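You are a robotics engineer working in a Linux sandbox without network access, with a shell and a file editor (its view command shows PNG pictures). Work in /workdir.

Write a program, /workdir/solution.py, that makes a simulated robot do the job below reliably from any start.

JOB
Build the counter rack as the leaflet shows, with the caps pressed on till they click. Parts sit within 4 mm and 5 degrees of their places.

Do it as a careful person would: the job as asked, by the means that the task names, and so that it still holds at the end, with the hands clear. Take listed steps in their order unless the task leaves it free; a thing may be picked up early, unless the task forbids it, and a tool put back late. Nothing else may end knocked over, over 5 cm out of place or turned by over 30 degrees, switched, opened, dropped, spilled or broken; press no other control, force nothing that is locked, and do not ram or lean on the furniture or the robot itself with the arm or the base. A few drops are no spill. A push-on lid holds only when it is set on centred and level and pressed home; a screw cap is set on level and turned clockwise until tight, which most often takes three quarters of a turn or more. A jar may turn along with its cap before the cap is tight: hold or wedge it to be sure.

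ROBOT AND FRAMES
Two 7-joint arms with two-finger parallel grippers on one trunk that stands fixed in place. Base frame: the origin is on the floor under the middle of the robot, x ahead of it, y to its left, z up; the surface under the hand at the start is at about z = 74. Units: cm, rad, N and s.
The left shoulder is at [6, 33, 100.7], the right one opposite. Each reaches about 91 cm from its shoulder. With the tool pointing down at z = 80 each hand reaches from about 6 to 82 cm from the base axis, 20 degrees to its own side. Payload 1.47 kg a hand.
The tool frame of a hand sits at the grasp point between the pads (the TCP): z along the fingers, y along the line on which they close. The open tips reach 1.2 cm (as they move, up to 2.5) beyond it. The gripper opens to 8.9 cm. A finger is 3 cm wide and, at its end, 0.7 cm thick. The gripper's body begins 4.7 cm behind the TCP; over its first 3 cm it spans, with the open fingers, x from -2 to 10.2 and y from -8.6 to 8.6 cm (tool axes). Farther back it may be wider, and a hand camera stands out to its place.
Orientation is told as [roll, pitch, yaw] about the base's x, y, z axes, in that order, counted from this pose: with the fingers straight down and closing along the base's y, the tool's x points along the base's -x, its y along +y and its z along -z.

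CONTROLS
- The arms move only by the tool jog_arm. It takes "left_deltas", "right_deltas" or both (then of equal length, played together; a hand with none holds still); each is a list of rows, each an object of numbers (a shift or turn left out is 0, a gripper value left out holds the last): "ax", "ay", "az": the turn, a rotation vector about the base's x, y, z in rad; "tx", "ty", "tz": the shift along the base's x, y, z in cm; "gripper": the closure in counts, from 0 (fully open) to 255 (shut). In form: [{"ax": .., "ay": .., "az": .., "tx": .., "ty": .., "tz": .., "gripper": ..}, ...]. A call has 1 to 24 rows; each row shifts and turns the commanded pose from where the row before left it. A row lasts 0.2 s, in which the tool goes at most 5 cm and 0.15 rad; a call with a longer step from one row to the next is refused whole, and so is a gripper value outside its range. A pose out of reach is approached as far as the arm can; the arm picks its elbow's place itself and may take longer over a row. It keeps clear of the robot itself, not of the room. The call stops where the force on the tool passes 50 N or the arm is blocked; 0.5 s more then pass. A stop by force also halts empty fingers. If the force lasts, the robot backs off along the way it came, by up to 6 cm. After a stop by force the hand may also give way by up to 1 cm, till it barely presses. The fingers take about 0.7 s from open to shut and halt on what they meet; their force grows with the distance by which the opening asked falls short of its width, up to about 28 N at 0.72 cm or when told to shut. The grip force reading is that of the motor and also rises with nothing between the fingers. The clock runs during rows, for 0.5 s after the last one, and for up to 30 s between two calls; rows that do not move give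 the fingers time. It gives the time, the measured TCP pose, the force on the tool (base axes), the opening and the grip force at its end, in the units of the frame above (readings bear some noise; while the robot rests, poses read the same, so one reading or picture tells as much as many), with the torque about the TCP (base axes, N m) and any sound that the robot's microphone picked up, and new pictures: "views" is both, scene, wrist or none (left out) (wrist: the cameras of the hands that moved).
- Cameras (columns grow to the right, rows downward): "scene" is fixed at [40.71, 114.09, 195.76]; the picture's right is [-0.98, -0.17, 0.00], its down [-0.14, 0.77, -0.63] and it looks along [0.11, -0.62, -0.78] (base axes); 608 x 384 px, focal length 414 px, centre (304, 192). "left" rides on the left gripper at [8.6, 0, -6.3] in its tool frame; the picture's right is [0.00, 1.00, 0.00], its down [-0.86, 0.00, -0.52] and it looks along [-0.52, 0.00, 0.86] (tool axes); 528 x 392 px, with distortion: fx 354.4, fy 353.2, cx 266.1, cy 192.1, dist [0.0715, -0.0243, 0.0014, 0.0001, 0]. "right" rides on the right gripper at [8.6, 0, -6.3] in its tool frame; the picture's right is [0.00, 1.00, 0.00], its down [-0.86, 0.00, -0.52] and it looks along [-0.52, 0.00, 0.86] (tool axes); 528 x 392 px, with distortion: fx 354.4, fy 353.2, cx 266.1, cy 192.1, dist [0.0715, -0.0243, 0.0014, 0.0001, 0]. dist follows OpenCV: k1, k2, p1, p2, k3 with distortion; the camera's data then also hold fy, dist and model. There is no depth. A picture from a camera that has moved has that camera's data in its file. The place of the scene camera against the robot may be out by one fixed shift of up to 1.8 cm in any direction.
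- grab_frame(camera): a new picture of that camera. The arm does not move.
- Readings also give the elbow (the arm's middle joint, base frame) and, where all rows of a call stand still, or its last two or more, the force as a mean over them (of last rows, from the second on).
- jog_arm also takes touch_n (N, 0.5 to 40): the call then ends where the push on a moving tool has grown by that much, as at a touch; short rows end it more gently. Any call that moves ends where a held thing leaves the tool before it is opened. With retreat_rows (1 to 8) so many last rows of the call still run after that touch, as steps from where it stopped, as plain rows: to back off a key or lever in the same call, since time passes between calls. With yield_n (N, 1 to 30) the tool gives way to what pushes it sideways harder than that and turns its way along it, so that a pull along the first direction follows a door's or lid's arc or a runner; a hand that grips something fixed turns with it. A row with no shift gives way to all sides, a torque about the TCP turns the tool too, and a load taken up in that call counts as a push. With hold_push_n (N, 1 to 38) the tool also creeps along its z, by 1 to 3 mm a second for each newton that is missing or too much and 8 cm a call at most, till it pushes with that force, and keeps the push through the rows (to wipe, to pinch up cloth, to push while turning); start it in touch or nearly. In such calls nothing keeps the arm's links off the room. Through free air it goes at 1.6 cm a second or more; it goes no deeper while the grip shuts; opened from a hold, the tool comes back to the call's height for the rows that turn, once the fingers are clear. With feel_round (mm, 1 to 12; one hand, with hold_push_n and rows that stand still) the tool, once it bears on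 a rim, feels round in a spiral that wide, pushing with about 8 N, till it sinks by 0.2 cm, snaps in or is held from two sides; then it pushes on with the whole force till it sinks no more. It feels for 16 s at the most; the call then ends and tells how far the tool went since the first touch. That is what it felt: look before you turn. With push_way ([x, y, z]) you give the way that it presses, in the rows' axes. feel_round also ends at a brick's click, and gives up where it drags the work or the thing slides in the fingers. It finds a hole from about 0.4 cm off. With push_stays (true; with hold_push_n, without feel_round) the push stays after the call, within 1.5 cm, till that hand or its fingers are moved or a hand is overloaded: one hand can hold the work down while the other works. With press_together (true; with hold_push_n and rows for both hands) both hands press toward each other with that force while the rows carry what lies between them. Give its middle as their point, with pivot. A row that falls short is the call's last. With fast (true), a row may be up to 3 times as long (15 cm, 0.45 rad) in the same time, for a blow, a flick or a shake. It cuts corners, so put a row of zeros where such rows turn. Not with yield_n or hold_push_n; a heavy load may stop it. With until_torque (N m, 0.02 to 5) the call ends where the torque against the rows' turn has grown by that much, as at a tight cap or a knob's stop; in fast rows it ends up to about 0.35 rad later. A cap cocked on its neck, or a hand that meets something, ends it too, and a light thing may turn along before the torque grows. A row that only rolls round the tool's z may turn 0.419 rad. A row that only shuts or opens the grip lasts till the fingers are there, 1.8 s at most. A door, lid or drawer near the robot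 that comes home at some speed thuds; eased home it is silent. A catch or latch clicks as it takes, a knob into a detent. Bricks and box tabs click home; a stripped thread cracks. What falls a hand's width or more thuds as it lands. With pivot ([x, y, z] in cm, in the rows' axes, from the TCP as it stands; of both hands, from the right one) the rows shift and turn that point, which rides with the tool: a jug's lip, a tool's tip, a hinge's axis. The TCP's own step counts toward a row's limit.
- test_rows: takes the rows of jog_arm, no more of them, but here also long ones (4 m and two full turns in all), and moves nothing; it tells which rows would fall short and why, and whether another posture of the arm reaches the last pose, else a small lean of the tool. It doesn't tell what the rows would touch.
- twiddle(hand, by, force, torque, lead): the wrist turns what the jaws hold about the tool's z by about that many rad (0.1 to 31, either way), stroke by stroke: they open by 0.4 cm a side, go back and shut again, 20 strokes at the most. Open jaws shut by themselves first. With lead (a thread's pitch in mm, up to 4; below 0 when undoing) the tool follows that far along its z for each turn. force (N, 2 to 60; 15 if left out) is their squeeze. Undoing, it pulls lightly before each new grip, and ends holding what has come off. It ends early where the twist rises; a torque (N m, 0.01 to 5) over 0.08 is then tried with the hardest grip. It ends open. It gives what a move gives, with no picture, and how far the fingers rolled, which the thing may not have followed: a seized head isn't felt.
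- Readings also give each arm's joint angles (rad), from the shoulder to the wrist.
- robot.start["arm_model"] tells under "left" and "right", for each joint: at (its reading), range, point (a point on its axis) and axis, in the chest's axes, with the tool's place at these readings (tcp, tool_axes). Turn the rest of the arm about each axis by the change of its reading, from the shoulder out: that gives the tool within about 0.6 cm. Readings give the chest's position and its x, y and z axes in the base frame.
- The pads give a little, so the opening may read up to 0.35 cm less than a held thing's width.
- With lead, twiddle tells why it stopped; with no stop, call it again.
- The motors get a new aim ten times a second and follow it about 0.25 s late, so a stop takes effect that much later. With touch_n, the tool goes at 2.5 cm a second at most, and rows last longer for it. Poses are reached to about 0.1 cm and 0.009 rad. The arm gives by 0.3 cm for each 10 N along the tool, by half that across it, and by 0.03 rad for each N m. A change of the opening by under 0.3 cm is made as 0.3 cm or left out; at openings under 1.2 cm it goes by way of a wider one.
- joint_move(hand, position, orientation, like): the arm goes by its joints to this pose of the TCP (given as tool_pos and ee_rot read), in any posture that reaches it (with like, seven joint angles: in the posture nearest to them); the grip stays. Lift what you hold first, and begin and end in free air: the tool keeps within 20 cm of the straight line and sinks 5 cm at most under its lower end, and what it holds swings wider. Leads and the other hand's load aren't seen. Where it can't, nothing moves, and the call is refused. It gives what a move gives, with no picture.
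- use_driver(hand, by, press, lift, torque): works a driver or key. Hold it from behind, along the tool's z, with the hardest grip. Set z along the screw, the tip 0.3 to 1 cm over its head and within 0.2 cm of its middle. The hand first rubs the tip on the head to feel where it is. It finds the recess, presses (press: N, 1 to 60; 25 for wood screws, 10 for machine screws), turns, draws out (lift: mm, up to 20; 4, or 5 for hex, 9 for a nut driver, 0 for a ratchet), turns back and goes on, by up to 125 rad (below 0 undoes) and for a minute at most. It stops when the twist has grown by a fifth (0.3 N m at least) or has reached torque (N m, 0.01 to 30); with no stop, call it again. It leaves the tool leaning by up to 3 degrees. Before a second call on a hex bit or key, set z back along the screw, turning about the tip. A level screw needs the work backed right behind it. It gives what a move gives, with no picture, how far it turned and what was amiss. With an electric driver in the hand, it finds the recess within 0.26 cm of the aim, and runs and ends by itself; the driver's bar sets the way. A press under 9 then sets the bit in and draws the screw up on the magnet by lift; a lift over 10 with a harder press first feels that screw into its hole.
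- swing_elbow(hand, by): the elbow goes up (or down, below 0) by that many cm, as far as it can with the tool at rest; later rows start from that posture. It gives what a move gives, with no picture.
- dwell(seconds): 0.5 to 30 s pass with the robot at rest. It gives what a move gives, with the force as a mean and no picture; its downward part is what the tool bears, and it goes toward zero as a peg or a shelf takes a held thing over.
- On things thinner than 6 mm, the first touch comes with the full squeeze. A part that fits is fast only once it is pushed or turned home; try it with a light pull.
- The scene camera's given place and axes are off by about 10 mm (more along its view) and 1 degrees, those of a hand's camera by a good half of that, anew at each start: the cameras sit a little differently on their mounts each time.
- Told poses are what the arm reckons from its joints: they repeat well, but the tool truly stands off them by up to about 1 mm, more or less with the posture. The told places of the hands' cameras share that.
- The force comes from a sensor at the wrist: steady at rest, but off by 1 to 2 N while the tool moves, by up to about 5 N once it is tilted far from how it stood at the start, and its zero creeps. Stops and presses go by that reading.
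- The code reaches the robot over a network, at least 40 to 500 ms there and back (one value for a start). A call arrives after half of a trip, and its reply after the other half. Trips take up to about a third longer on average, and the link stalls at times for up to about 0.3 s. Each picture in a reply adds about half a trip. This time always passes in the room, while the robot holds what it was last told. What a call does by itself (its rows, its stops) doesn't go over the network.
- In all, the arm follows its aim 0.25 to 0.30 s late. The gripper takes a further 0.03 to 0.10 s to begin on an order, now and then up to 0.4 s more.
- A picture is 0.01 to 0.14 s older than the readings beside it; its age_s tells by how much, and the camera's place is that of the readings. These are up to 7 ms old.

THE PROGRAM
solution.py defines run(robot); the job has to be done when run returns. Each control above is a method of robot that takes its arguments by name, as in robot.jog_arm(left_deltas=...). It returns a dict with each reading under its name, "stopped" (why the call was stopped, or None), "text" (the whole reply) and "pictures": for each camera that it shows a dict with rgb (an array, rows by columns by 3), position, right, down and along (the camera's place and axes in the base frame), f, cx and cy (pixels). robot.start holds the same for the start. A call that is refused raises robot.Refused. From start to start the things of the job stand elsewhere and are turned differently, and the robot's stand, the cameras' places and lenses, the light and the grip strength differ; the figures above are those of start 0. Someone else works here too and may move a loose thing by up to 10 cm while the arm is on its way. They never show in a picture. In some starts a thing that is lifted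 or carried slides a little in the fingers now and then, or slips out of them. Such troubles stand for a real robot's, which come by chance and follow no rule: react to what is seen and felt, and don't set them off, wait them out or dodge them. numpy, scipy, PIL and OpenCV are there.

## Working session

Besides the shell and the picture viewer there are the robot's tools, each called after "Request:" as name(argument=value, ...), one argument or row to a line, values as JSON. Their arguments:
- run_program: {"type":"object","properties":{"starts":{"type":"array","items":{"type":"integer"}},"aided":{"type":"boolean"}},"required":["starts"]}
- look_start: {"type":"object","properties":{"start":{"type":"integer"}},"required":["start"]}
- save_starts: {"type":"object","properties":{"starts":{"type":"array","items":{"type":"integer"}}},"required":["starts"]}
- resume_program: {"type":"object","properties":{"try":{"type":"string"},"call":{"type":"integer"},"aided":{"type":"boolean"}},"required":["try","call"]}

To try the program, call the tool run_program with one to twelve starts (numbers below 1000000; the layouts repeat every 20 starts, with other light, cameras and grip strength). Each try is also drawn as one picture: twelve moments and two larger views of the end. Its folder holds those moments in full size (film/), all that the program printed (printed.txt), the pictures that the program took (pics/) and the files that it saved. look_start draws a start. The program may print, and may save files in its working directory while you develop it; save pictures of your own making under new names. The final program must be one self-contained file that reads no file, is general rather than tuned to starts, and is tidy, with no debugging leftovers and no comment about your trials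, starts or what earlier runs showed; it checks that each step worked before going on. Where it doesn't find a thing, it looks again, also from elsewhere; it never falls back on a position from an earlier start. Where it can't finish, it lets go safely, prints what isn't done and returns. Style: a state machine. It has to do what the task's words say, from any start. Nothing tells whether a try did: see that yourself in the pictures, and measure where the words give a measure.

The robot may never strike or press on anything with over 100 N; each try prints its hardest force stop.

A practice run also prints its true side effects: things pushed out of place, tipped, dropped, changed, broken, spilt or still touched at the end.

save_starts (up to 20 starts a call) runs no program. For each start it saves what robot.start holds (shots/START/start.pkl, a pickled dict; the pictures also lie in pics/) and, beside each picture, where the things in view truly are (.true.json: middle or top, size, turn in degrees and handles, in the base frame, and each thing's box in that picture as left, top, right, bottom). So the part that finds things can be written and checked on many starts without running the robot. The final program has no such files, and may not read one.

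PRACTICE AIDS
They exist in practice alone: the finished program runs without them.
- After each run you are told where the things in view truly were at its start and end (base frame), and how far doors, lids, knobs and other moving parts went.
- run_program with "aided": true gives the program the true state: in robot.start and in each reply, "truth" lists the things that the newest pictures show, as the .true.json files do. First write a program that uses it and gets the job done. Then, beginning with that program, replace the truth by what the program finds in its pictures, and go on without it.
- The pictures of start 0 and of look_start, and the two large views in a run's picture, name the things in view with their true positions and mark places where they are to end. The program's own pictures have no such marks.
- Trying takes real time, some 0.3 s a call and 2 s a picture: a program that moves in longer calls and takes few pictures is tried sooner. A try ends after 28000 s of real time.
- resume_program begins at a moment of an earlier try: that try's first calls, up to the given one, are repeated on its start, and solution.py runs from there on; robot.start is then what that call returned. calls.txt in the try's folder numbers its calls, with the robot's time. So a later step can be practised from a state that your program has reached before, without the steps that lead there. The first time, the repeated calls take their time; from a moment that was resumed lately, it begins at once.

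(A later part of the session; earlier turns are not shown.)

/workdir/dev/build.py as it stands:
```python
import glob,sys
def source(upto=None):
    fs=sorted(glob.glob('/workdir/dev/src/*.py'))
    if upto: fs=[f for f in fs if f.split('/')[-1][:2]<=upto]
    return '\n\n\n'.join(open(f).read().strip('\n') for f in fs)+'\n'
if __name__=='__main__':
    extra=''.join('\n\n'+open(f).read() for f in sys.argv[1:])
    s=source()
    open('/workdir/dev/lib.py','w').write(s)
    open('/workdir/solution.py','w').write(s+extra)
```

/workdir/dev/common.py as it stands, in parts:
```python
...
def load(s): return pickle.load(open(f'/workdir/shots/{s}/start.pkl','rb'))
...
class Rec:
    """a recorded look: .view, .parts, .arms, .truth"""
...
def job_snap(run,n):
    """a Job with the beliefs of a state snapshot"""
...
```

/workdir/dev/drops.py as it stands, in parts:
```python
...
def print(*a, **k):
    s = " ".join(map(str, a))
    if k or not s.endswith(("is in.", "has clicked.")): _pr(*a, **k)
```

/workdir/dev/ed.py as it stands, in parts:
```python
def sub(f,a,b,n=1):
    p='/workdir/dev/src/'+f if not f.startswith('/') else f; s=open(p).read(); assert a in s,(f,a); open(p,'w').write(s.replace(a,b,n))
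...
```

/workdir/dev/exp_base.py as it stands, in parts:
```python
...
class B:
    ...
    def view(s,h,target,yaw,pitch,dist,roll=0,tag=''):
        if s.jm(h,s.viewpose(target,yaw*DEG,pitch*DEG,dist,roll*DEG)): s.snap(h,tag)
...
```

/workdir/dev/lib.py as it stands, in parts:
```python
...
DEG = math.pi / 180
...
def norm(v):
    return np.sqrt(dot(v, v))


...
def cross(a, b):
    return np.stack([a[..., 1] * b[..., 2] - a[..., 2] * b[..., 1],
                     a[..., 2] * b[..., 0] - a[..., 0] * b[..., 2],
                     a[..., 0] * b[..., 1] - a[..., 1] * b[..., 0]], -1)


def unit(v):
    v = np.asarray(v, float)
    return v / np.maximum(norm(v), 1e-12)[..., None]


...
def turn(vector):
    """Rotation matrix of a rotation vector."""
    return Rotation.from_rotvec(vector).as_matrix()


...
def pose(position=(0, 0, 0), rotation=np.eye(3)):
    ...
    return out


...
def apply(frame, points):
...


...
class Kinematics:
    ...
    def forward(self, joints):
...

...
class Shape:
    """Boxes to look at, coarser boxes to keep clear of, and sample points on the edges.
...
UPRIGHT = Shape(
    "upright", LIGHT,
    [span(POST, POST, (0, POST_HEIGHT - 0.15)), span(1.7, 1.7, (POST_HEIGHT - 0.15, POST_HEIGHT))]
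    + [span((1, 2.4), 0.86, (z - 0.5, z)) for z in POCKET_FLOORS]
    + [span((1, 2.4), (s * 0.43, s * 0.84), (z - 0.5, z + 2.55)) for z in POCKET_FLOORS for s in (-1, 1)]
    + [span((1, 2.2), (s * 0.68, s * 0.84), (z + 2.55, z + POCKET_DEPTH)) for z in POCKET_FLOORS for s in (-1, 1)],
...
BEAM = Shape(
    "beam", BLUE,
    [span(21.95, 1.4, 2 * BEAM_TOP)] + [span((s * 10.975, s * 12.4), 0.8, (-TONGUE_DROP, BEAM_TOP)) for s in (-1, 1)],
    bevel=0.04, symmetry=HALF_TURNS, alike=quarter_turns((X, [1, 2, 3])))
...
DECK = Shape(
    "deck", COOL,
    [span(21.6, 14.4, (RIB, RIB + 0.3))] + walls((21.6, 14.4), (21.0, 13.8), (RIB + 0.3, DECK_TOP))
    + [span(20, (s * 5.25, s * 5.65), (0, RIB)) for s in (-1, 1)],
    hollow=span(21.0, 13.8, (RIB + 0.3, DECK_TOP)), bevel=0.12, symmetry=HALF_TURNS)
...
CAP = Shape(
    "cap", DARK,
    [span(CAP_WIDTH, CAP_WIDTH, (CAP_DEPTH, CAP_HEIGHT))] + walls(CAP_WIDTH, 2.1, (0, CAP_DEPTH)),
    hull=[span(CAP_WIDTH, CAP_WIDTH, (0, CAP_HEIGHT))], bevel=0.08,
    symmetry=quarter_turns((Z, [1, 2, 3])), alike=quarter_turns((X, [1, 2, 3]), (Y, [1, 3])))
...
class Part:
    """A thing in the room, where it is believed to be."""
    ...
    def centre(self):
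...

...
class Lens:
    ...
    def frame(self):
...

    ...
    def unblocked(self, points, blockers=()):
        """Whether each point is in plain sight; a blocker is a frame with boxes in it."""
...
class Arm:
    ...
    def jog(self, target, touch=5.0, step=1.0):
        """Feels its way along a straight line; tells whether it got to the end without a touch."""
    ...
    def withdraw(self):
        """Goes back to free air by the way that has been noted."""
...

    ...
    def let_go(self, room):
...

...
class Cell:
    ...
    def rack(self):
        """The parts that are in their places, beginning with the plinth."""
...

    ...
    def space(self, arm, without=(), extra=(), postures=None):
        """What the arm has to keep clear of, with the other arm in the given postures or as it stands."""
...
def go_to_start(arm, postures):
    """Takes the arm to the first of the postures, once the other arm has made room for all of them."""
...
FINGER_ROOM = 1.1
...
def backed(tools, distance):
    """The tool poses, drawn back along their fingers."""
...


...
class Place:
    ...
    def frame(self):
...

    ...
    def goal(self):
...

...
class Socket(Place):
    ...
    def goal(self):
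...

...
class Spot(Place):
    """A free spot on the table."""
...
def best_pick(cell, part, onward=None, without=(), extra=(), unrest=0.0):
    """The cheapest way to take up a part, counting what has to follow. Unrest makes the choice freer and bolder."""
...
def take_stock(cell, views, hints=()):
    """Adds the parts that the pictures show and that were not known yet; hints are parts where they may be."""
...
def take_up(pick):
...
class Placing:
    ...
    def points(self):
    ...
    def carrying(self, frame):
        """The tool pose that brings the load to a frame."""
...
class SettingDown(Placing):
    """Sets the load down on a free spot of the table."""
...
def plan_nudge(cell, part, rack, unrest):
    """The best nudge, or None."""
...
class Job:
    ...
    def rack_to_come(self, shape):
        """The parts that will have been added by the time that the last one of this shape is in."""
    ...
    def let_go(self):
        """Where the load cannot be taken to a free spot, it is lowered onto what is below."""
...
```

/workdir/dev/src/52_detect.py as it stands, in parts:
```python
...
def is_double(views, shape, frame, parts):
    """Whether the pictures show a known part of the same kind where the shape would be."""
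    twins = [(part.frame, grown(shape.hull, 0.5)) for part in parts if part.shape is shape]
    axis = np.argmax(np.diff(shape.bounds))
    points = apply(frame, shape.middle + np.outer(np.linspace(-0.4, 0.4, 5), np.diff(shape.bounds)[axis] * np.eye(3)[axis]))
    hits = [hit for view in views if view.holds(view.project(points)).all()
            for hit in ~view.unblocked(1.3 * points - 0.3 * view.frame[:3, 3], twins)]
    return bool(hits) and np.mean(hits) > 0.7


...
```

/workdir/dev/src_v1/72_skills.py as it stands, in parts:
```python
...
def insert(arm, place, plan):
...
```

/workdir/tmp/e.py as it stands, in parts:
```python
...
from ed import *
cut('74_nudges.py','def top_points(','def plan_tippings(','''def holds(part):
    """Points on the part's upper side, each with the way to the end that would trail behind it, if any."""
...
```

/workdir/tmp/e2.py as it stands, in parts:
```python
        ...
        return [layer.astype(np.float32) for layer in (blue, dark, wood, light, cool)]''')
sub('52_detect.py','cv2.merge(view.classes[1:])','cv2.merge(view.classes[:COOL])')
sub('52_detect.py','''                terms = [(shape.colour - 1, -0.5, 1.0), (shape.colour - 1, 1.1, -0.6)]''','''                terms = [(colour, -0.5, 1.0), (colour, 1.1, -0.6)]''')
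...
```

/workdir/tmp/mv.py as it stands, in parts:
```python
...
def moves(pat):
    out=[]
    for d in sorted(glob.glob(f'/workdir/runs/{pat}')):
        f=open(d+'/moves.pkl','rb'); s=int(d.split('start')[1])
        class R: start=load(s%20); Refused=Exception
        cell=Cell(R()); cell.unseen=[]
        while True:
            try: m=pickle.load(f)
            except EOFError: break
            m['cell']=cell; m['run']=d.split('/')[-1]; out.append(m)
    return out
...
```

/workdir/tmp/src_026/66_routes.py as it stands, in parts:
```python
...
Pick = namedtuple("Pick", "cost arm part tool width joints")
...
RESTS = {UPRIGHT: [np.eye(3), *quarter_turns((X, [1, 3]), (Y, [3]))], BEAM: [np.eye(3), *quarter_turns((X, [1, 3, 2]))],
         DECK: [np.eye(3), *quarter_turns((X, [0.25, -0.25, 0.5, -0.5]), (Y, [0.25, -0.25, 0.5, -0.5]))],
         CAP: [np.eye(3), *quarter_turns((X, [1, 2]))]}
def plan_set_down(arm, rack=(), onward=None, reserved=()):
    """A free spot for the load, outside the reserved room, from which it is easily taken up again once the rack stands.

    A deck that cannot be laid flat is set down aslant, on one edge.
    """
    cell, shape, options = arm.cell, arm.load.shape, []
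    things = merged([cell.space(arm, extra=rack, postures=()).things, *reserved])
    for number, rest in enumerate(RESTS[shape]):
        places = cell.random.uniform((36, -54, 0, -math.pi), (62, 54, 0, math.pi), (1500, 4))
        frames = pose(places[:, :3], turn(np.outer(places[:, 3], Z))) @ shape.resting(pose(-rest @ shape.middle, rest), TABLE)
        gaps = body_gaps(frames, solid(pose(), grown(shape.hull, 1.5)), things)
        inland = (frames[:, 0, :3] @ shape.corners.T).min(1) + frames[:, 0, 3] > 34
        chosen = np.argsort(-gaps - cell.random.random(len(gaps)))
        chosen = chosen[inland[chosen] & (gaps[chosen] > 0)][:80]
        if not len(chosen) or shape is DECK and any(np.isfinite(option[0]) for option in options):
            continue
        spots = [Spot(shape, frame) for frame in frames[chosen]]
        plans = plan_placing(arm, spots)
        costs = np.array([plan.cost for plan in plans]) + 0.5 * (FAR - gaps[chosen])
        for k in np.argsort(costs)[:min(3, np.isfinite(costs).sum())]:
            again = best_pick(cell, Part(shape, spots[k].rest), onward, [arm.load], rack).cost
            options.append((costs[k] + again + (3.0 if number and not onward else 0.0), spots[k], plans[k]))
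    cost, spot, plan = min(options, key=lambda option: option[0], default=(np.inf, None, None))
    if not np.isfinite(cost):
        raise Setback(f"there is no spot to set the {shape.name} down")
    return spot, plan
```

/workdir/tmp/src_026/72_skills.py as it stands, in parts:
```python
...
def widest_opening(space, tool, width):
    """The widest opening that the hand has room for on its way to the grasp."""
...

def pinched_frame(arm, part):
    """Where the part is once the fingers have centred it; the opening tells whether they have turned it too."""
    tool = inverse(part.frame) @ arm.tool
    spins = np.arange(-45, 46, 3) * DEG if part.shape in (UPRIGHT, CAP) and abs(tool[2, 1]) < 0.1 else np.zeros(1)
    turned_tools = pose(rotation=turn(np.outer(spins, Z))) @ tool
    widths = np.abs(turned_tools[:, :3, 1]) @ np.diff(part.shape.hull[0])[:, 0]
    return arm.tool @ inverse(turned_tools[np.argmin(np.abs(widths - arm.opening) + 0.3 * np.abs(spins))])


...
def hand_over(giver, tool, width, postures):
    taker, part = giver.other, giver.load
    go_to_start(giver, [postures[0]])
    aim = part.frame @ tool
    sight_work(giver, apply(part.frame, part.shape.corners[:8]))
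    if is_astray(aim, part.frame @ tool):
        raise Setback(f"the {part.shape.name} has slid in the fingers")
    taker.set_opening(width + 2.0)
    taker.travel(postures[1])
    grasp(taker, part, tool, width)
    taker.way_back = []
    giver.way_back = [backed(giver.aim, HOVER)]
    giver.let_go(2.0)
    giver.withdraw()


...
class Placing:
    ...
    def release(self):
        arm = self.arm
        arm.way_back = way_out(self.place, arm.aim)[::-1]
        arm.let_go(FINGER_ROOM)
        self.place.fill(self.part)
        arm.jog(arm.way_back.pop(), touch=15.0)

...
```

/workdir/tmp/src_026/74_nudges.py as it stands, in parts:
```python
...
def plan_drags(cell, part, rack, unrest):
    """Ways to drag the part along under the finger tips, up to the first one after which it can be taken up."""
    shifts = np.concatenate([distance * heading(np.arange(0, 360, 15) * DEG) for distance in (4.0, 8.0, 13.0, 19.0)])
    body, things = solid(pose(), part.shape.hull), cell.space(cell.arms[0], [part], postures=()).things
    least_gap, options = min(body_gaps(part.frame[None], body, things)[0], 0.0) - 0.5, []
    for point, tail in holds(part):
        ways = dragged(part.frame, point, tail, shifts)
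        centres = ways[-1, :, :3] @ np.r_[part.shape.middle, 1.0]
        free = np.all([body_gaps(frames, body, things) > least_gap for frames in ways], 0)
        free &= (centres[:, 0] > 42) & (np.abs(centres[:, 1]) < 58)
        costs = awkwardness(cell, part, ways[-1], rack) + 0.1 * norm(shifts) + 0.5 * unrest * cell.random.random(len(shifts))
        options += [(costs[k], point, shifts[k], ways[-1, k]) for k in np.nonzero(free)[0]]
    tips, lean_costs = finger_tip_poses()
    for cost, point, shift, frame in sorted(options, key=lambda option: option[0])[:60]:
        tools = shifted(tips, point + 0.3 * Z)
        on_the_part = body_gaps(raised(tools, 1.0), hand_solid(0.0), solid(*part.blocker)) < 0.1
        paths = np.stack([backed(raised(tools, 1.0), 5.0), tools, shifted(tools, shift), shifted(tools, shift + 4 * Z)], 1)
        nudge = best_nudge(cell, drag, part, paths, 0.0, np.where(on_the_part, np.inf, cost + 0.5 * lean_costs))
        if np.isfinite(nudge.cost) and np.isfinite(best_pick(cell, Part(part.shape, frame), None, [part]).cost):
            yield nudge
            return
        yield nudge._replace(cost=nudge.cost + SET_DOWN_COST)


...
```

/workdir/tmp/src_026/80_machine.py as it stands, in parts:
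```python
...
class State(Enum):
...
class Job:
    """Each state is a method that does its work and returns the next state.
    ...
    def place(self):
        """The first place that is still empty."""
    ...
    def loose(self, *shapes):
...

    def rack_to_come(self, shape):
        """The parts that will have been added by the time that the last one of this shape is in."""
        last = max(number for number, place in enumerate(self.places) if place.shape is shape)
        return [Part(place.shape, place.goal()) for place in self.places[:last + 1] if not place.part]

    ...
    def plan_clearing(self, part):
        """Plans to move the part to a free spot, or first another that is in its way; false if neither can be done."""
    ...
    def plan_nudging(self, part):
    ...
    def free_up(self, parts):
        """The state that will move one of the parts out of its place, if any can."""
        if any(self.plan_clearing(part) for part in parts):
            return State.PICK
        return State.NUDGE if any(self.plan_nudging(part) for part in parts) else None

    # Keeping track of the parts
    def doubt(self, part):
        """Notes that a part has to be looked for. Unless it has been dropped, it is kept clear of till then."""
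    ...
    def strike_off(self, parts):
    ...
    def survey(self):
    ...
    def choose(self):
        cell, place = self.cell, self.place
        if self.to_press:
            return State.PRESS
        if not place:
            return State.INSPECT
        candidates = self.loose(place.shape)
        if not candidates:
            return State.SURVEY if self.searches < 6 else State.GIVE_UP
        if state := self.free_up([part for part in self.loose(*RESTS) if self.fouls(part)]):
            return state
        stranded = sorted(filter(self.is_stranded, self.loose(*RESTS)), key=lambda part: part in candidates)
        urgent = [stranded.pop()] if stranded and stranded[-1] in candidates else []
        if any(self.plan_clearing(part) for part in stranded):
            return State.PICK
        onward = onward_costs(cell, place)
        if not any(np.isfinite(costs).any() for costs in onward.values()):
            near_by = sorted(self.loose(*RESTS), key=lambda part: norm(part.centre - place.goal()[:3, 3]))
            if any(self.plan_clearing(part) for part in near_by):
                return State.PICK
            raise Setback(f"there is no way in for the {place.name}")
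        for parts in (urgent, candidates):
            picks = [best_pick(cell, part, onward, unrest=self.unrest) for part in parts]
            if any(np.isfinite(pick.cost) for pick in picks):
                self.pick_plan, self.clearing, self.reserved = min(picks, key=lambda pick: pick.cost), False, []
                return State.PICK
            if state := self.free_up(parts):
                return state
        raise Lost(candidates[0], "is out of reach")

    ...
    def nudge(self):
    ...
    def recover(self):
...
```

```bash
cd /workdir && export OMP_NUM_THREADS=1 OPENBLAS_NUM_THREADS=1 && python3 - <<'E'
import sys; sys.path.insert(0,'dev')
from ed import *
sub('52_detect.py','''            for hit in ~view.unblocked(1.3 * points - 0.3 * view.frame[:3, 3], twins)]''','''            for hit in ~view.unblocked(1.3 * points - 0.3 * view.frame[:3, 3], twins)[view.unblocked(points)]]''')
sub('72_skills.py','''def pinched_frame(arm, part):''','''def open_hand(arm, room):
    """Lets go. An upright's pockets could catch on the fingers as they leave, so these open as wide as they can."""
    if arm.load.shape is UPRIGHT:
        room = max(room, widest_opening(arm.cell.space(arm, [arm.load]), arm.aim, arm.opening) - arm.opening)
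    arm.let_go(room)


def pinched_frame(arm, part):''')
sub('72_skills.py','''    giver.let_go(2.0)''','''    open_hand(giver, 2.0)''')
sub('72_skills.py','''        arm.let_go(FINGER_ROOM)''','''        open_hand(arm, FINGER_ROOM)''')
E
python3 dev/build.py; cat > tmp/st3.py <<'E'
"""st3.py RUN:A:B:SHAPE  take stock again on the looks A<n<=B without the parts that were added there"""
import sys,os,time; sys.path.insert(0,'/workdir/dev')
from common import *; import lib as L; from lib import *
np.set_printoptions(precision=2,suppress=True,linewidth=200)
for arg in sys.argv[1:]:
    run,a,b,k=arg.split(':'); a,b=int(a),int(b)
    ns=sorted(int(f[:-4]) for f in os.listdir(f'runs/{run}/rec')); ns=[n for n in ns if a<n<=b]
    j=job_snap(run,min(k for k in (int(f[:-4]) for f in os.listdir(f'runs/{run}/snap')) if k>=b)); cell=j.cell
    if int(k): del cell.parts[-int(k):]
    cams={}; R=[Rec(run,n,cams) for n in ns]; V=[r.view for r in R]
    for x in cell.arms: x.camera=cams.get(x.name,x.camera)
    before=list(cell.parts); t=time.time(); take_stock(cell,V)
    print(arg,'%.0fs'%(time.time()-t),[(p.shape.name,p.centre,p.frame[:3,2]) for p in cell.parts if p not in before])
E
python3 tmp/st3.py 026_start102:42:84:1 026_start102:748:791:0 026_start102:792:825:1 026_start111:113:172:0
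```

```text
026_start102:42:84:1 4s [('cap', array([85.68, -0.53, 74.9 ]), array([0., 0., 1.]))]
026_start102:748:791:0 10s []
026_start102:792:825:1 11s []
026_start111:113:172:0 32s [('upright', array([85.96, 18.92, 76.72]), array([ 0.47, -0.87, -0.15]))]
```

```bash
cd /workdir && export OMP_NUM_THREADS=1 OPENBLAS_NUM_THREADS=1 && cat > tmp/far.py <<'E'
import sys,os,time; sys.path.insert(0,'/workdir/dev')
from common import *; import lib as L; from lib import *
np.set_printoptions(precision=2,suppress=True,linewidth=200)
j=job_snap('026_start109',167); cell=j.cell
K=cell.arms[0].kinematics; print(K.upper,K.fore,K.wrist_in_tool,K.shoulder)
zax=np.array([.49,-.87,0]); zax/=norm(zax)
R=np.stack([cross(Z,zax),Z,zax],1); 
if np.linalg.det(R)<0: R[:,0]*=-1
for dx in (0,-2,-4,-6):
  for clear in (0,1):
    j=job_snap('026_start109',167); cell=j.cell
    if clear: cell.parts=[p for p in cell.parts if not (p.shape is DECK and p.centre[1]>0)]
    u=Part(UPRIGHT,pose(np.array([97.5+dx,31.6,75])-R@UPRIGHT.middle,R)); cell.parts.append(u)
    pk=best_pick(cell,u,unrest=3); n=plan_nudge(cell,u,j.rack_to_come(CAP),3)
    print(dx,clear,'pick %.1f'%pk.cost,n and ('%.1f'%n.cost,n.path[1][:3,3],n.path[-2][:3,3],n.path[1][:3,2]))
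E
python3 tmp/far.py
```

```text
29.765505203171003 35.11318982946437 [  5.4    5.35 -24.68] [  5.99  33.01 100.68]
0 0 pick inf None
0 1 pick inf ('36.8', array([92.26, 39.05, 78.38]), array([79.71, 42.41, 78.38]), array([ 0.88, -0.23, -0.42]))
-2 0 pick inf None
-2 1 pick inf ('31.2', array([90.84, 38.72, 78.72]), array([79.58, 32.22, 78.72]), array([ 0.71, -0.  , -0.71]))
-4 0 pick inf None
-4 1 pick inf ('5.3', array([88.84, 38.72, 78.72]), array([70.49, 43.64, 78.72]), array([ 0.71,  0.  , -0.71]))
-6 0 pick inf ('33.5', array([86.84, 38.72, 78.72]), array([74.28, 35.35, 78.72]), array([ 0.71, -0.  , -0.71]))
-6 1 pick inf ('2.6', array([86.93, 39.04, 78.72]), array([75.67, 32.54, 78.72]), array([ 0.61, -0.35, -0.71]))
```

```bash
cd /workdir && export OMP_NUM_THREADS=1 OPENBLAS_NUM_THREADS=1 && cat > tmp/edge.py <<'E'
import sys,os,glob; sys.path.insert(0,'/workdir/dev')
from common import *; import lib as L; from lib import *
np.set_printoptions(precision=1,suppress=True,linewidth=200)
for run in sorted(glob.glob('runs/026_*')):
    j=job_snap(run[5:],sorted(int(f[:-4]) for f in os.listdir(run+'/snap'))[1]); px,py=j.cell.rack[0].centre[:2]
    f=open(run+'/moves.pkl','rb'); P=[]; T=[]
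    while True:
        try: m=pickle.load(f)
        except EOFError: break
        if m['load'] and m['q1'] is not None:
            K=j.cell.arms[m['h']=='right'].kinematics; sh={x.name:x for x in (UPRIGHT,BEAM,DECK,CAP)}[m['load'][0]]
            for q in np.linspace(m['q0'],m['q1'],4)[1:]:
                P.append([*apply(K.forward(q)@m['load'][1],sh.middle),(m['t1']-m['t0']-m['cpu'])/3,'ubdc'.index(sh.name[0])])
    P=np.array(P); e=np.minimum(70-abs(P[:,1]-py),P[:,0]-(px-45))
    print(run[5:],'py %.0f'%py,'carry %.0fs'%P[:,3].sum(),'edge<10: %.0fs <15: %.0fs <20: %.0fs'%tuple(P[e<d,3].sum() for d in (10,15,20)),'x>80: %.0fs'%P[P[:,0]>80,3].sum(),'z>110: %.0fs'%P[P[:,2]>110,3].sum(),'zmax by shape',[int(P[P[:,4]==k,2].max(initial=0)) for k in range(4)])
E
python3 tmp/edge.py; dev/sl 026_start111 436 500 170 "faint" | grep -v "move" | head
```

```text
026_start100 py 5 carry 88s edge<10: 0s <15: 1s <20: 2s x>80: 8s z>110: 10s zmax by shape [129, 112, 111, 107]
026_start101 py 0 carry 75s edge<10: 0s <15: 0s <20: 5s x>80: 1s z>110: 8s zmax by shape [98, 122, 102, 110]
026_start102 py 5 carry 72s edge<10: 0s <15: 0s <20: 2s x>80: 3s z>110: 1s zmax by shape [106, 115, 108, 109]
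026_start103 py -0 carry 117s edge<10: 0s <15: 0s <20: 10s x>80: 3s z>110: 9s zmax by shape [108, 125, 114, 107]
026_start104 py -10 carry 71s edge<10: 0s <15: 0s <20: 1s x>80: 8s z>110: 5s zmax by shape [112, 117, 107, 117]
026_start105 py -0 carry 107s edge<10: 0s <15: 1s <20: 3s x>80: 24s z>110: 10s zmax by shape [116, 121, 109, 108]
026_start106 py 5 carry 117s edge<10: 0s <15: 0s <20: 7s x>80: 17s z>110: 4s zmax by shape [107, 126, 109, 113]
026_start107 py -10 carry 88s edge<10: 0s <15: 0s <20: 2s x>80: 8s z>110: 0s zmax by shape [103, 108, 109, 108]
026_start108 py -5 carry 77s edge<10: 0s <15: 0s <20: 2s x>80: 4s z>110: 3s zmax by shape [119, 107, 110, 103]
026_start109 py 10 carry 17s edge<10: 0s <15: 0s <20: 0s x>80: 5s z>110: 1s zmax by shape [113, 0, 0, 0]
026_start110 py 0 carry 96s edge<10: 0s <15: 0s <20: 1s x>80: 13s z>110: 4s zmax by shape [113, 113, 110, 110]
026_start111 py 5 carry 104s edge<10: 0s <15: 0s <20: 1s x>80: 12s z>110: 22s zmax by shape [136, 124, 102, 106]
438 jog R G143 -> [66.34 -50.62 86.14] F [-.5 -.3 -.6] op 3.91 
439 loose deck [.15 .27 0] [0 0 .1] sup .71 n 109 
440 jog R [-.39 .19 -3.15] -> [65.86 -50.46 83.06] F [-.4 -.3 -.4] op 3.91 
441 jog R [-.82 -.12 -4.73] -> [65.08 -50.51 78.28] F [-.3 -.3 -.4] op 3.91 
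442 jog R G255 -> [65.09 -50.53 78.28] F [-.3 0 1.8] op .28 
443 jog R [0 0 4.5] -> [65.15 -50.56 82.81] F [-.4 -.4 -2.8] op .31 
443 put right lower deck [65.38 4.79 81.63] cost 1.9 drop .0 z [.01 .17 -.98]
443 OTHER POSTURE [.05 .84 -.48 1.28 .28 1.26 2.57] [.22 .69 -.37 1.11 .23 1.4 1.2] [.15 .74 -.45 1.29 .23 1.24 2.11]
444 !! INSERT the deck slipped out of the fingers sup .71 n 109
444 SURVEY cpu 173
```

```bash
cd /workdir && export OMP_NUM_THREADS=1 OPENBLAS_NUM_THREADS=1 && python3 - <<'E'
import sys; sys.path.insert(0,'dev')
from ed import *
sub('80_machine.py','''        """The state that will move one of the parts out of its place, if any can."""
        if any(self.plan_clearing(part) for part in parts):
            return State.PICK
        return State.NUDGE if any(self.plan_nudging(part) for part in parts) else None
''','''        """The state that will move one of the parts out of its place, or else one of its neighbours, if any can."""
        if any(self.plan_clearing(part) for part in parts):
            return State.PICK
        if any(self.plan_nudging(part) for part in parts):
            return State.NUDGE
        neighbours = (other for part in parts for other in self.loose_near(part.centre, 26.0) if other not in parts)
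        return State.PICK if any(self.plan_clearing(other) for other in neighbours) else None
''')
sub('80_machine.py','''    def rack_to_come(self, shape):''','''    def loose_near(self, point, within=np.inf):
        """The loose parts of the rack round a point, the nearest first."""
        distances = {part: norm(part.centre - point) for part in self.loose(*RESTS)}
        return sorted((part for part in distances if distances[part] < within), key=distances.get)

    def rack_to_come(self, shape):''')
sub('80_machine.py','''            near_by = sorted(self.loose(*RESTS), key=lambda part: norm(part.centre - place.goal()[:3, 3]))
            if any(self.plan_clearing(part) for part in near_by):''','''            if any(self.plan_clearing(part) for part in self.loose_near(place.goal()[:3, 3])):''')
sub('74_nudges.py','''    """Ways to drag the part along under the finger tips, up to the first one after which it can be taken up."""
''','''    """Ways to drag the part along under the finger tips, up to the first one after which it can be taken up.

    A cap is borne on behind its middle, or it would tip over.
    """
''')
sub('74_nudges.py','''        options += [(costs[k], point, shifts[k], ways[-1, k]) for k in np.nonzero(free)[0]]''','''        points = point - 0.7 * (part.shape is CAP) * unit(shifts)
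        options += [(costs[k], points[k], shifts[k], ways[-1, k]) for k in np.nonzero(free)[0]]''')
sub('66_routes.py','''        places = cell.random.uniform((36, -54, 0, -math.pi), (62, 54, 0, math.pi), (1500, 4))''','''        places = cell.random.uniform((36, abreast - 52, 0, -math.pi), (62, abreast + 52, 0, math.pi), (1500, 4))''')
sub('66_routes.py','''    cell, shape, options = arm.cell, arm.load.shape, []
''','''    cell, shape, abreast, options = arm.cell, arm.load.shape, arm.cell.rack[0].centre[1], []
''')
E
python3 dev/build.py; python3 tmp/st2.py 026_start109:120:167
cat > tmp/flip_test.py <<'E'
def run(robot):
    job = Job(robot); cell = job.cell
    job.survey()
    def decks(): return sorted(job.loose(DECK), key=lambda p: p.centre[1])
    for attempt in range(2):
        deck = decks()[0]
        if deck.frame[2, 2] > 0.9:
            take_up(best_pick(cell, deck))
            keep, drops = RESTS[DECK], Spot.drops
            RESTS[DECK] = [turn(s * a * DEG * X) for a in (118, 110, 103) for s in (1, -1)]
            bp = best_pick; globals()["best_pick"] = lambda *a, **k: Pick(0, *[None] * 5)
            rest = Shape.resting; Shape.resting = lambda self, f, h: rest(self, f, h + 4.0)
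            try: spot, plan = plan_set_down(job.carrier)
            finally: RESTS[DECK] = keep; globals()["best_pick"] = bp; Shape.resting = rest
            arm = job.carrier; pl = SettingDown(arm, spot, plan)
            try:
                go_to_start(arm, pl.postures); arm.jog(pl.carrying(spot.rest))
                arm.way_back = [backed(arm.aim, 10)]; arm.let_go(4.0); arm.withdraw()
            except Lost as e: print(e)
            job.doubt(deck); job.strike_off([deck]); job.survey()
        for k in range(3):
            deck = min(decks(), key=lambda p: p.frame[2, 2]); print("deck", deck.centre, deck.frame[:3, 2])
            if deck.frame[2, 2] > 0.9: break
            state = job.free_up([deck]); print(state)
            if state is not State.NUDGE: return
            try: job.nudge()
            except (Lost, Setback) as e: print(e); job.recover()
            job.survey()
E
python3 dev/build.py dev/log.py dev/cap_time.py tmp/flip_test.py
```

```text
026_start109:120:167 12s [('upright', array([97.51, 31.61, 75.  ]), array([ 0.49, -0.87, -0.  ]))]
   0 State.PICK left deck [79.9  38.43 75.4 ] cost 28.5 [-0.62  7.05  3.89] [ 0.34 -0.   -0.94] 0.3 True 5s
   2 State.PICK left deck [79.9  38.43 75.4 ] cost 28.8 [-0.73  7.05  4.22] [ 0.34 -0.   -0.94] 0.3 True 1s
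   4 State.PICK left deck [79.9  38.43 75.4 ] cost 28.5 [-0.62  7.05  3.89] [ 0.34 -0.   -0.94] 0.3 True 1s
```

Request:
run_program(
  starts=[4,9],
  aided=true,
)

```text
start 4: the program ran to its end; ended at 278 s after 149 calls; force stops 0; side effects: none; picture: runs/027_start4/film.png
truly, at the start (base frame, cm): rack upright middle [84.7, 40.2, 84.7], turned 102.0 degrees; rack beam middle [58.1, -30.4, 75.1], turned -1.0 degrees; rack upright middle [36.7, 13.2, 84.7], turned -73.0 degrees; rack beam middle [63.6, -36.3, 75.1], turned -1.0 degrees; rack upright middle [52.2, 40.9, 84.7], turned -82.0 degrees; rack beam middle [63.3, -40.2, 75.1], turned 2.0 degrees; rack upright middle [44.5, 25.8, 84.7], turned -139.0 degrees; rack beam middle [59.7, -44.5, 75.1], turned -1.0 degrees; rack deck middle [74.5, 16.0, 75.4], turned 2.0 degrees; rack deck middle [51.9, -56.3, 75.4], turned 178.0 degrees; upright cap middle [46.2, 7.5, 74.9], turned 121.0 degrees; upright cap middle [84.8, -16.9, 74.9], turned 170.0 degrees; upright cap middle [52.4, 1.1, 74.9], turned -80.0 degrees; upright cap middle [50.5, -12.0, 74.9], turned -171.0 degrees; rack plinth middle [66.0, -10.0, 75.9], turned -90.0 degrees
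truly, at the end (base frame, cm): rack upright middle [84.7, 40.2, 84.7], turned 102.0 degrees; rack beam middle [58.1, -30.4, 75.1], turned -1.0 degrees; rack beam middle [63.6, -36.3, 75.1], turned -1.0 degrees; rack upright middle [52.2, 40.9, 84.7], turned -82.0 degrees; rack beam middle [63.3, -40.2, 75.1], turned 2.0 degrees; rack upright middle [44.5, 25.8, 84.7], turned -139.0 degrees; rack beam middle [59.7, -44.2, 75.1], turned -2.0 degrees; rack deck middle [74.5, 16.0, 75.4], turned 2.0 degrees; rack deck middle [44.7, -55.5, 75.4], turned -8.0 degrees; upright cap middle [84.8, -16.9, 74.9], turned 170.0 degrees
deck [74.69 16.03 75.4 ] [ 0. -0.  1.]
deck [74.72 15.97 75.4 ] [ 0. -0.  1.]

start 9: the program crashed; ended at 181 s after 90 calls; force stops 0; side effects: none; picture: runs/027_start9/film.png
truly, at the start (base frame, cm): rack upright middle [90.6, 49.9, 84.7], turned 93.0 degrees; rack beam middle [61.7, -9.6, 75.1], turned -1.0 degrees; rack upright middle [42.3, 58.9, 84.7], turned 124.0 degrees; rack beam middle [63.1, -14.9, 75.1], turned -1.0 degrees; rack upright middle [61.4, 64.5, 84.7], turned -10.0 degrees; rack beam middle [64.0, -19.5, 75.1], turned 0.0 degrees; rack upright middle [58.9, 35.5, 84.7], turned 106.0 degrees; rack beam middle [62.0, -23.5, 75.1], turned -2.0 degrees; rack deck middle [79.8, 38.4, 75.4], turned 6.0 degrees; rack deck middle [61.7, -40.2, 75.4], turned 52.0 degrees; upright cap middle [52.6, 13.3, 74.9], turned 173.0 degrees; upright cap middle [52.5, 1.4, 74.9], turned -122.0 degrees; upright cap middle [44.8, 25.3, 74.9], turned 52.0 degrees; upright cap middle [43.0, -13.4, 74.9], turned 122.0 degrees; rack plinth middle [66.0, 10.0, 75.9], turned -90.0 degrees
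truly, at the end (base frame, cm): rack upright middle [90.6, 49.9, 84.7], turned 93.0 degrees; rack beam middle [61.7, -9.6, 75.1], turned -1.0 degrees; rack upright middle [42.3, 58.9, 84.7], turned 124.0 degrees; rack beam middle [63.1, -14.9, 75.1], turned -1.0 degrees; rack upright middle [61.4, 64.5, 84.7], turned -10.0 degrees; rack beam middle [64.0, -19.5, 75.1], turned 0.0 degrees; rack upright middle [58.9, 35.5, 84.7], turned 106.0 degrees; rack beam middle [62.0, -23.4, 75.1], turned -2.0 degrees; rack deck middle [79.8, 38.4, 75.4], turned 6.0 degrees; rack deck middle [53.0, -39.6, 75.4], turned -148.0 degrees; upright cap middle [52.6, 13.3, 74.9], turned 173.0 degrees; upright cap middle [52.5, 1.4, 74.9], turned -122.0 degrees; upright cap middle [44.8, 25.3, 74.9], turned 52.0 degrees; upright cap middle [43.0, -13.4, 74.9], turned 122.0 degrees; upright holder middle [65.5, 53.0, 75.5], turned -90.0 degrees
deck [79.91 38.38 75.4 ] [ 0. -0.  1.]
Traceback (most recent call last):
  File "solution.py", line 3162, in run
    take_up(best_pick(cell, deck))
    ~~~~~~~^^^^^^^^^^^^^^^^^^^^^^^
  File "solution.py", line 3106, in g
    r = f(*a, **k)
  File "solution.py", line 2371, in take_up
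    arm.withdraw()
    ~~~~~~~~~~~~^^
  File "solution.py", line 1377, in withdraw
    self.jog(self.way_back.pop(), touch=15.0, step=2.0)
    ~~~~~~~~^^^^^^^^^^^^^^^^^^^^^^^^^^^^^^^^^^^^^^^^^^^
  File "solution.py", line 1357, in jog
    if self.play_rows(rows, touch_n=touch)["stopped"]:
       ~~~~~~~~~~~~~~^^^^^^^^^^^^^^^^^^^^^
  File "solution.py", line 1347, in play_rows
    return self.cell.call("jog_arm", **{f"{self.name}_deltas": rows}, **options)
           ~~~~~~~~~~~~~~^^^^^^^^^^^^^^^^^^^^^^^^^^^^^^^^^^^^^^^^^^^^^^^^^^^^^^^
  File "solution.py", line 3151, in _capped
    return _cc(self, control, **kw)
  File "solution.py", line 3075, in _logged_call
    try: return _call(self, control, **kw)
                ~~~~~^^^^^^^^^^^^^^^^^^^^^
  File "solution.py", line 1446, in call
    raise Lost(arm.load, "slipped out of the fingers")
<run_path>.Lost: the deck slipped out of the fingers
```

```bash
cd /workdir; dev/sl 027_start4 25 60 170 "faint" | head -40; dev/sl 027_start9 25 95 170 "faint|move" | head -30
```

```text
26 move R -> [45.64 -52.53 120.35] F [-.1 -.3 -.3] op 1.52 
27 move R -> [36.41 -48. 122.5] F [.7 -1. -.6] op 1.52 
28 stock [3, 28] d[74.6 16. 75.4] d[52. -56.6 75.4] b[63.4 -40.5 75.1] b[59.8 -44.7 75.1] b[58.2 -30.6 75.1] b[63.7 -36.5 75.1] h[65.6 33. 75.5] l[87.7 -45.6 79.2][.8 0 .
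28 pick right deck [51.98 -56.56 75.4] cost 27.0 at [0 -7.05 3.7] z [0 0 -1.] y [0 1. 0] .3
29 move R -> [52.17 -49.54 85.65] F [.2 -.4 -.2] op 1.52 
30 jog R G143 -> [52.18 -49.51 85.68] F [0 -.4 -.2] op 3.92 
31 loose deck [-.06 .06 0] [0 0 0] sup .81 n 98 err [.02 -.2 0] tilt .0/0
32 jog R [-.06 .06 -3.2] -> [52.14 -49.53 82.51] F [.6 -.1 -.1] op 3.92 
33 jog R [0 0 -4.8] -> [52.1 -49.48 77.68] F [-.1 0 -.2] op 3.92 
34 jog R G255 -> [52.16 -49.43 77.79] F [-1.2 .8 3.1] op .28 
35 jog R [0 0 4.5] -> [52.11 -49.44 82.18] F [.3 -.4 -2.4] op .32 
36 move R -> [44.22 -42.59 91.73] F [.7 -.2 -2.5] op .32 
37 move R -> [36.39 -58.2 91.09] F [-.4 -.5 -2.8] op .32 
38 move R -> [40.36 -61.1 95.65] F [-.7 -.3 -2.3] op .28 
39 move R -> [43.74 -59.98 97.22] F [-.7 -.9 -2.] op .28 
40 move R -> [45.43 -58.77 97.54] F [-.2 -1. -1.7] op .28 
41 move R -> [47.16 -57.06 97.67] F [-1.2 -1.1 -1.8] op .28 
42 jog R [0 0 -6.] -> [47.19 -57.08 91.72] F [-.4 -.9 -1.9] op .28 
43 jog R G132 -> [47.15 -57.06 91.6] F [-1.1 -.7 -1.9] op 4.32 
44 jog R [-5.26 8.2 -2.25] -> [41.95 -48.85 89.47] F [-.3 -1. .7] op 4.28 
44 SURVEY cpu 33
45 move L -> [36.86 56.75 117.71] F [.3 -.3 .2] op 1.52 
46 move R -> [43.04 -48.21 91.7] F [-.7 -1.3 -2.2] op 4.32 
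47 move R -> [44.06 -47.65 94.43] F [-.1 -1. -1.7] op 4.32 
48 move R -> [44.61 -47.28 97.42] F [-.8 -.8 -2.1] op 4.32 
49 move R -> [45.02 -47.19 100.69] F [-.9 -1. -1.7] op 4.32 
50 move R -> [44.93 -47.3 104.03] F [-.4 -1.2 -1.9] op 4.32 
51 move R -> [44.44 -47.66 107.52] F [-.5 -.9 -1.7] op 4.32 
52 move R -> [43.38 -48.11 111.09] F [-1.1 -.9 -2.3] op 4.32 
53 move R -> [41.93 -48.88 114.63] F [-.3 -1.3 -2.4] op 4.32 
54 move R -> [40.25 -52.61 113.68] F [-.2 -.7 -2.2] op 4.32 
55 move R -> [38.3 -54.82 112.22] F [-.6 -.5 -1.8] op 4.32 
56 move R -> [35.56 -54.29 109.3] F [-.4 -.6 -.3] op 4.28 heard: thud
57 move R -> [39.25 -40.5 112.56] F [.1 -.4 -.4] op 4.28 
58 move L -> [40.21 11.05 121.17] F [.7 .2 -.1] op 1.52 
60 move L -> [58.79 9.78 116.06] F [1.9 .9 .3] op 1.52 
27 stock [3, 27] d[61.7 -40.5 75.4] d[79.9 38.4 75.4] b[64. -19.7 75.1] b[61.9 -23.7 75.1] b[63. -15.1 75.1] b[61.7 -9.8 75.1] h[65.5 53.1 75.5] l[87.5 -19.3 79.5][.8 0 .
27 pick right deck [61.71 -40.47 75.4] cost 26.7 at [0 7.05 3.7] z [0 0 -1.] y [0 1. 0] .3
29 jog R G143 -> [56.15 -36.21 85.7] F [.2 .2 -.2] op 3.84 
30 loose deck [.04 .12 0] [0 0 0] sup .66 n 102 err [.05 -.15 0] tilt .0/0
31 jog R [.04 .11 -3.2] -> [56.11 -36.05 82.48] F [.5 .1 -.4] op 3.84 
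32 jog R [0 0 -4.8] -> [56.14 -36.05 77.65] F [.1 .4 -.2] op 3.84 
33 jog R G255 -> [56.14 -36.02 77.72] F [1. 1.1 1.2] op .27 
34 jog R [0 0 4.5] -> [56.21 -36.06 82.23] F [.4 -.2 -2.5] op .31 
37 jog R [0 0 -6.] -> [51.42 -37.04 91.65] F [.9 -.4 -4.1] op .27 
38 jog R G133 -> [51.44 -37.01 91.7] F [.7 -.1 -4.1] op 4.32 
39 jog R [-5.29 8.19 -2.23] -> [46.21 -28.82 89.48] F [.6 .2 -2.] op 4.28 
39 SURVEY cpu 33
61 jog R G212 -> [40.83 -48.24 119.76] F [.3 .2 -.4] op 1.5 
81 stock [50, 81] d[52.9 -39.7 75.4]
81 pick right deck [52.94 -39.7 75.4] cost 26.4 at [0 7.05 3.7] z [0 0 -1.] y [0 1. 0] .3
85 jog R G143 -> [49.16 -33.71 85.67] F [.4 .5 -.5] op 3.88 
86 loose deck [.04 0 0] [0 0 .1] sup .66 n 100 err [-.02 -.2 0] tilt .0/0
87 jog R [.03 -.01 -3.2] -> [49.22 -33.74 82.51] F [0 .5 -.3] op 3.88 
88 jog R [0 0 -4.8] -> [49.23 -33.74 77.68] F [.6 .2 -.2] op 3.88 
89 jog R G255 -> [49.25 -33.73 77.72] F [1.1 .2 .5] op .27 
90 jog R [0 0 4.5] -> [49.18 -33.73 81.11] F [-.1 0 0] op .0 STOP stopped in row 3 (right hand): the held thing left the tool; the commanded pose is now the measured one 
```

View /workdir/runs/027_start4/film.png

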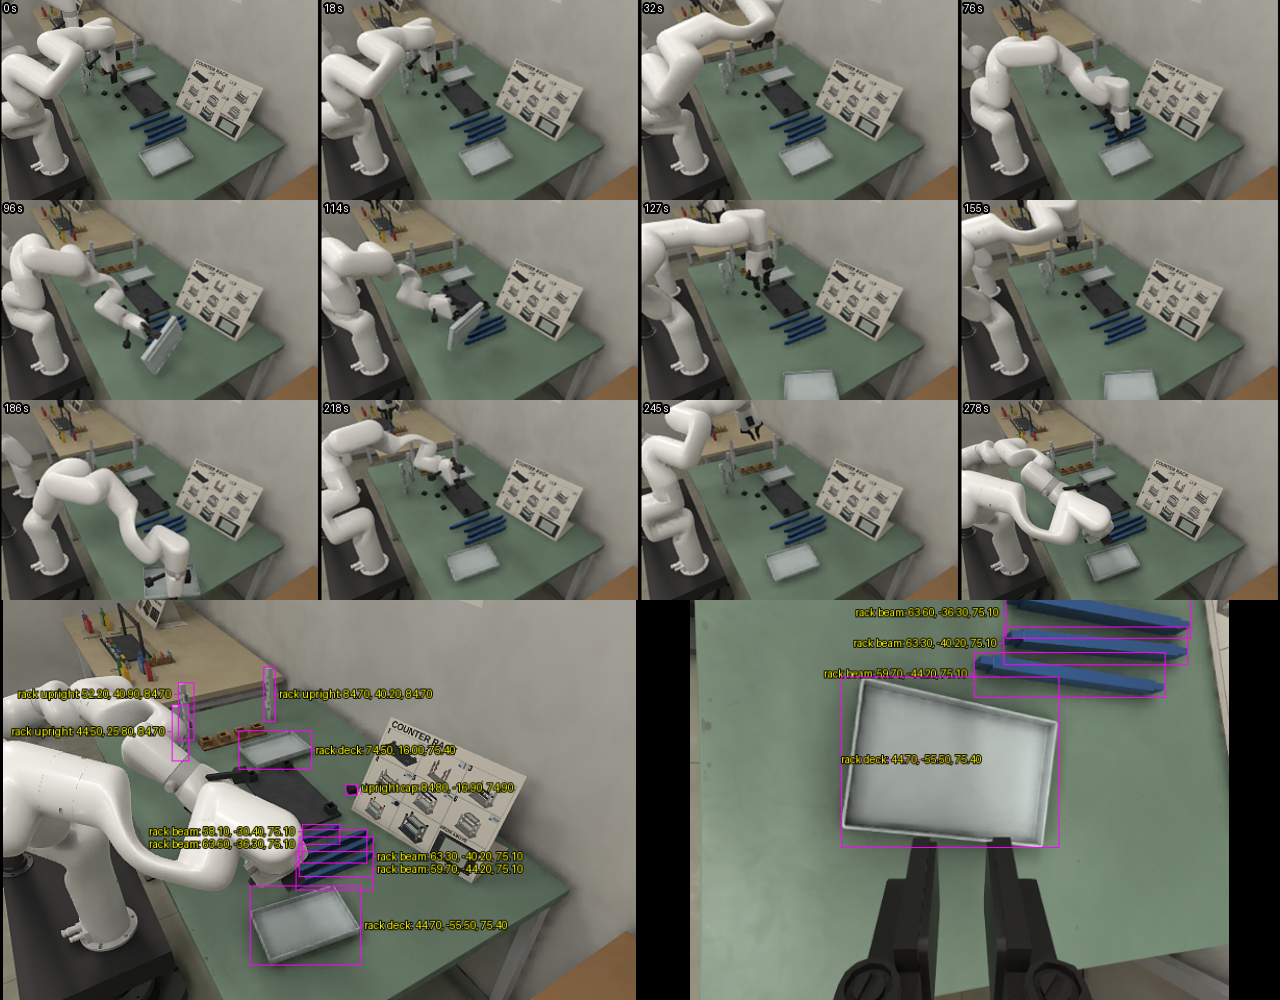

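```bash
cd /workdir && python3 dev/build.py dev/log.py dev/cap_time.py && wc -l solution.py dev/src/*.py && cat dev/cap_time.py | head -40 && ls runs | tail -5
```

```text
  3152 solution.py
    19 dev/src/00_head.py
    89 dev/src/10_geometry.py
   111 dev/src/20_kinematics.py
   172 dev/src/30_parts.py
    26 dev/src/35_hand.py
   112 dev/src/40_camera.py
   180 dev/src/45_fit.py
   141 dev/src/50_collision.py
   263 dev/src/52_detect.py
   144 dev/src/55_motion.py
   261 dev/src/60_robot.py
    86 dev/src/62_grasps.py
   179 dev/src/64_places.py
   249 dev/src/66_routes.py
   251 dev/src/70_sight.py
   243 dev/src/72_skills.py
   131 dev/src/74_nudges.py
   338 dev/src/80_machine.py
  6147 total
_LIMIT = 3400
_cc = Cell.call
def _capped(self, control, **kw):
    if _NOW["t"] > _LIMIT: raise RuntimeError("time cap")
    return _cc(self, control, **kw)
Cell.call = _capped
026_start109
026_start110
026_start111
027_start4
027_start9
```

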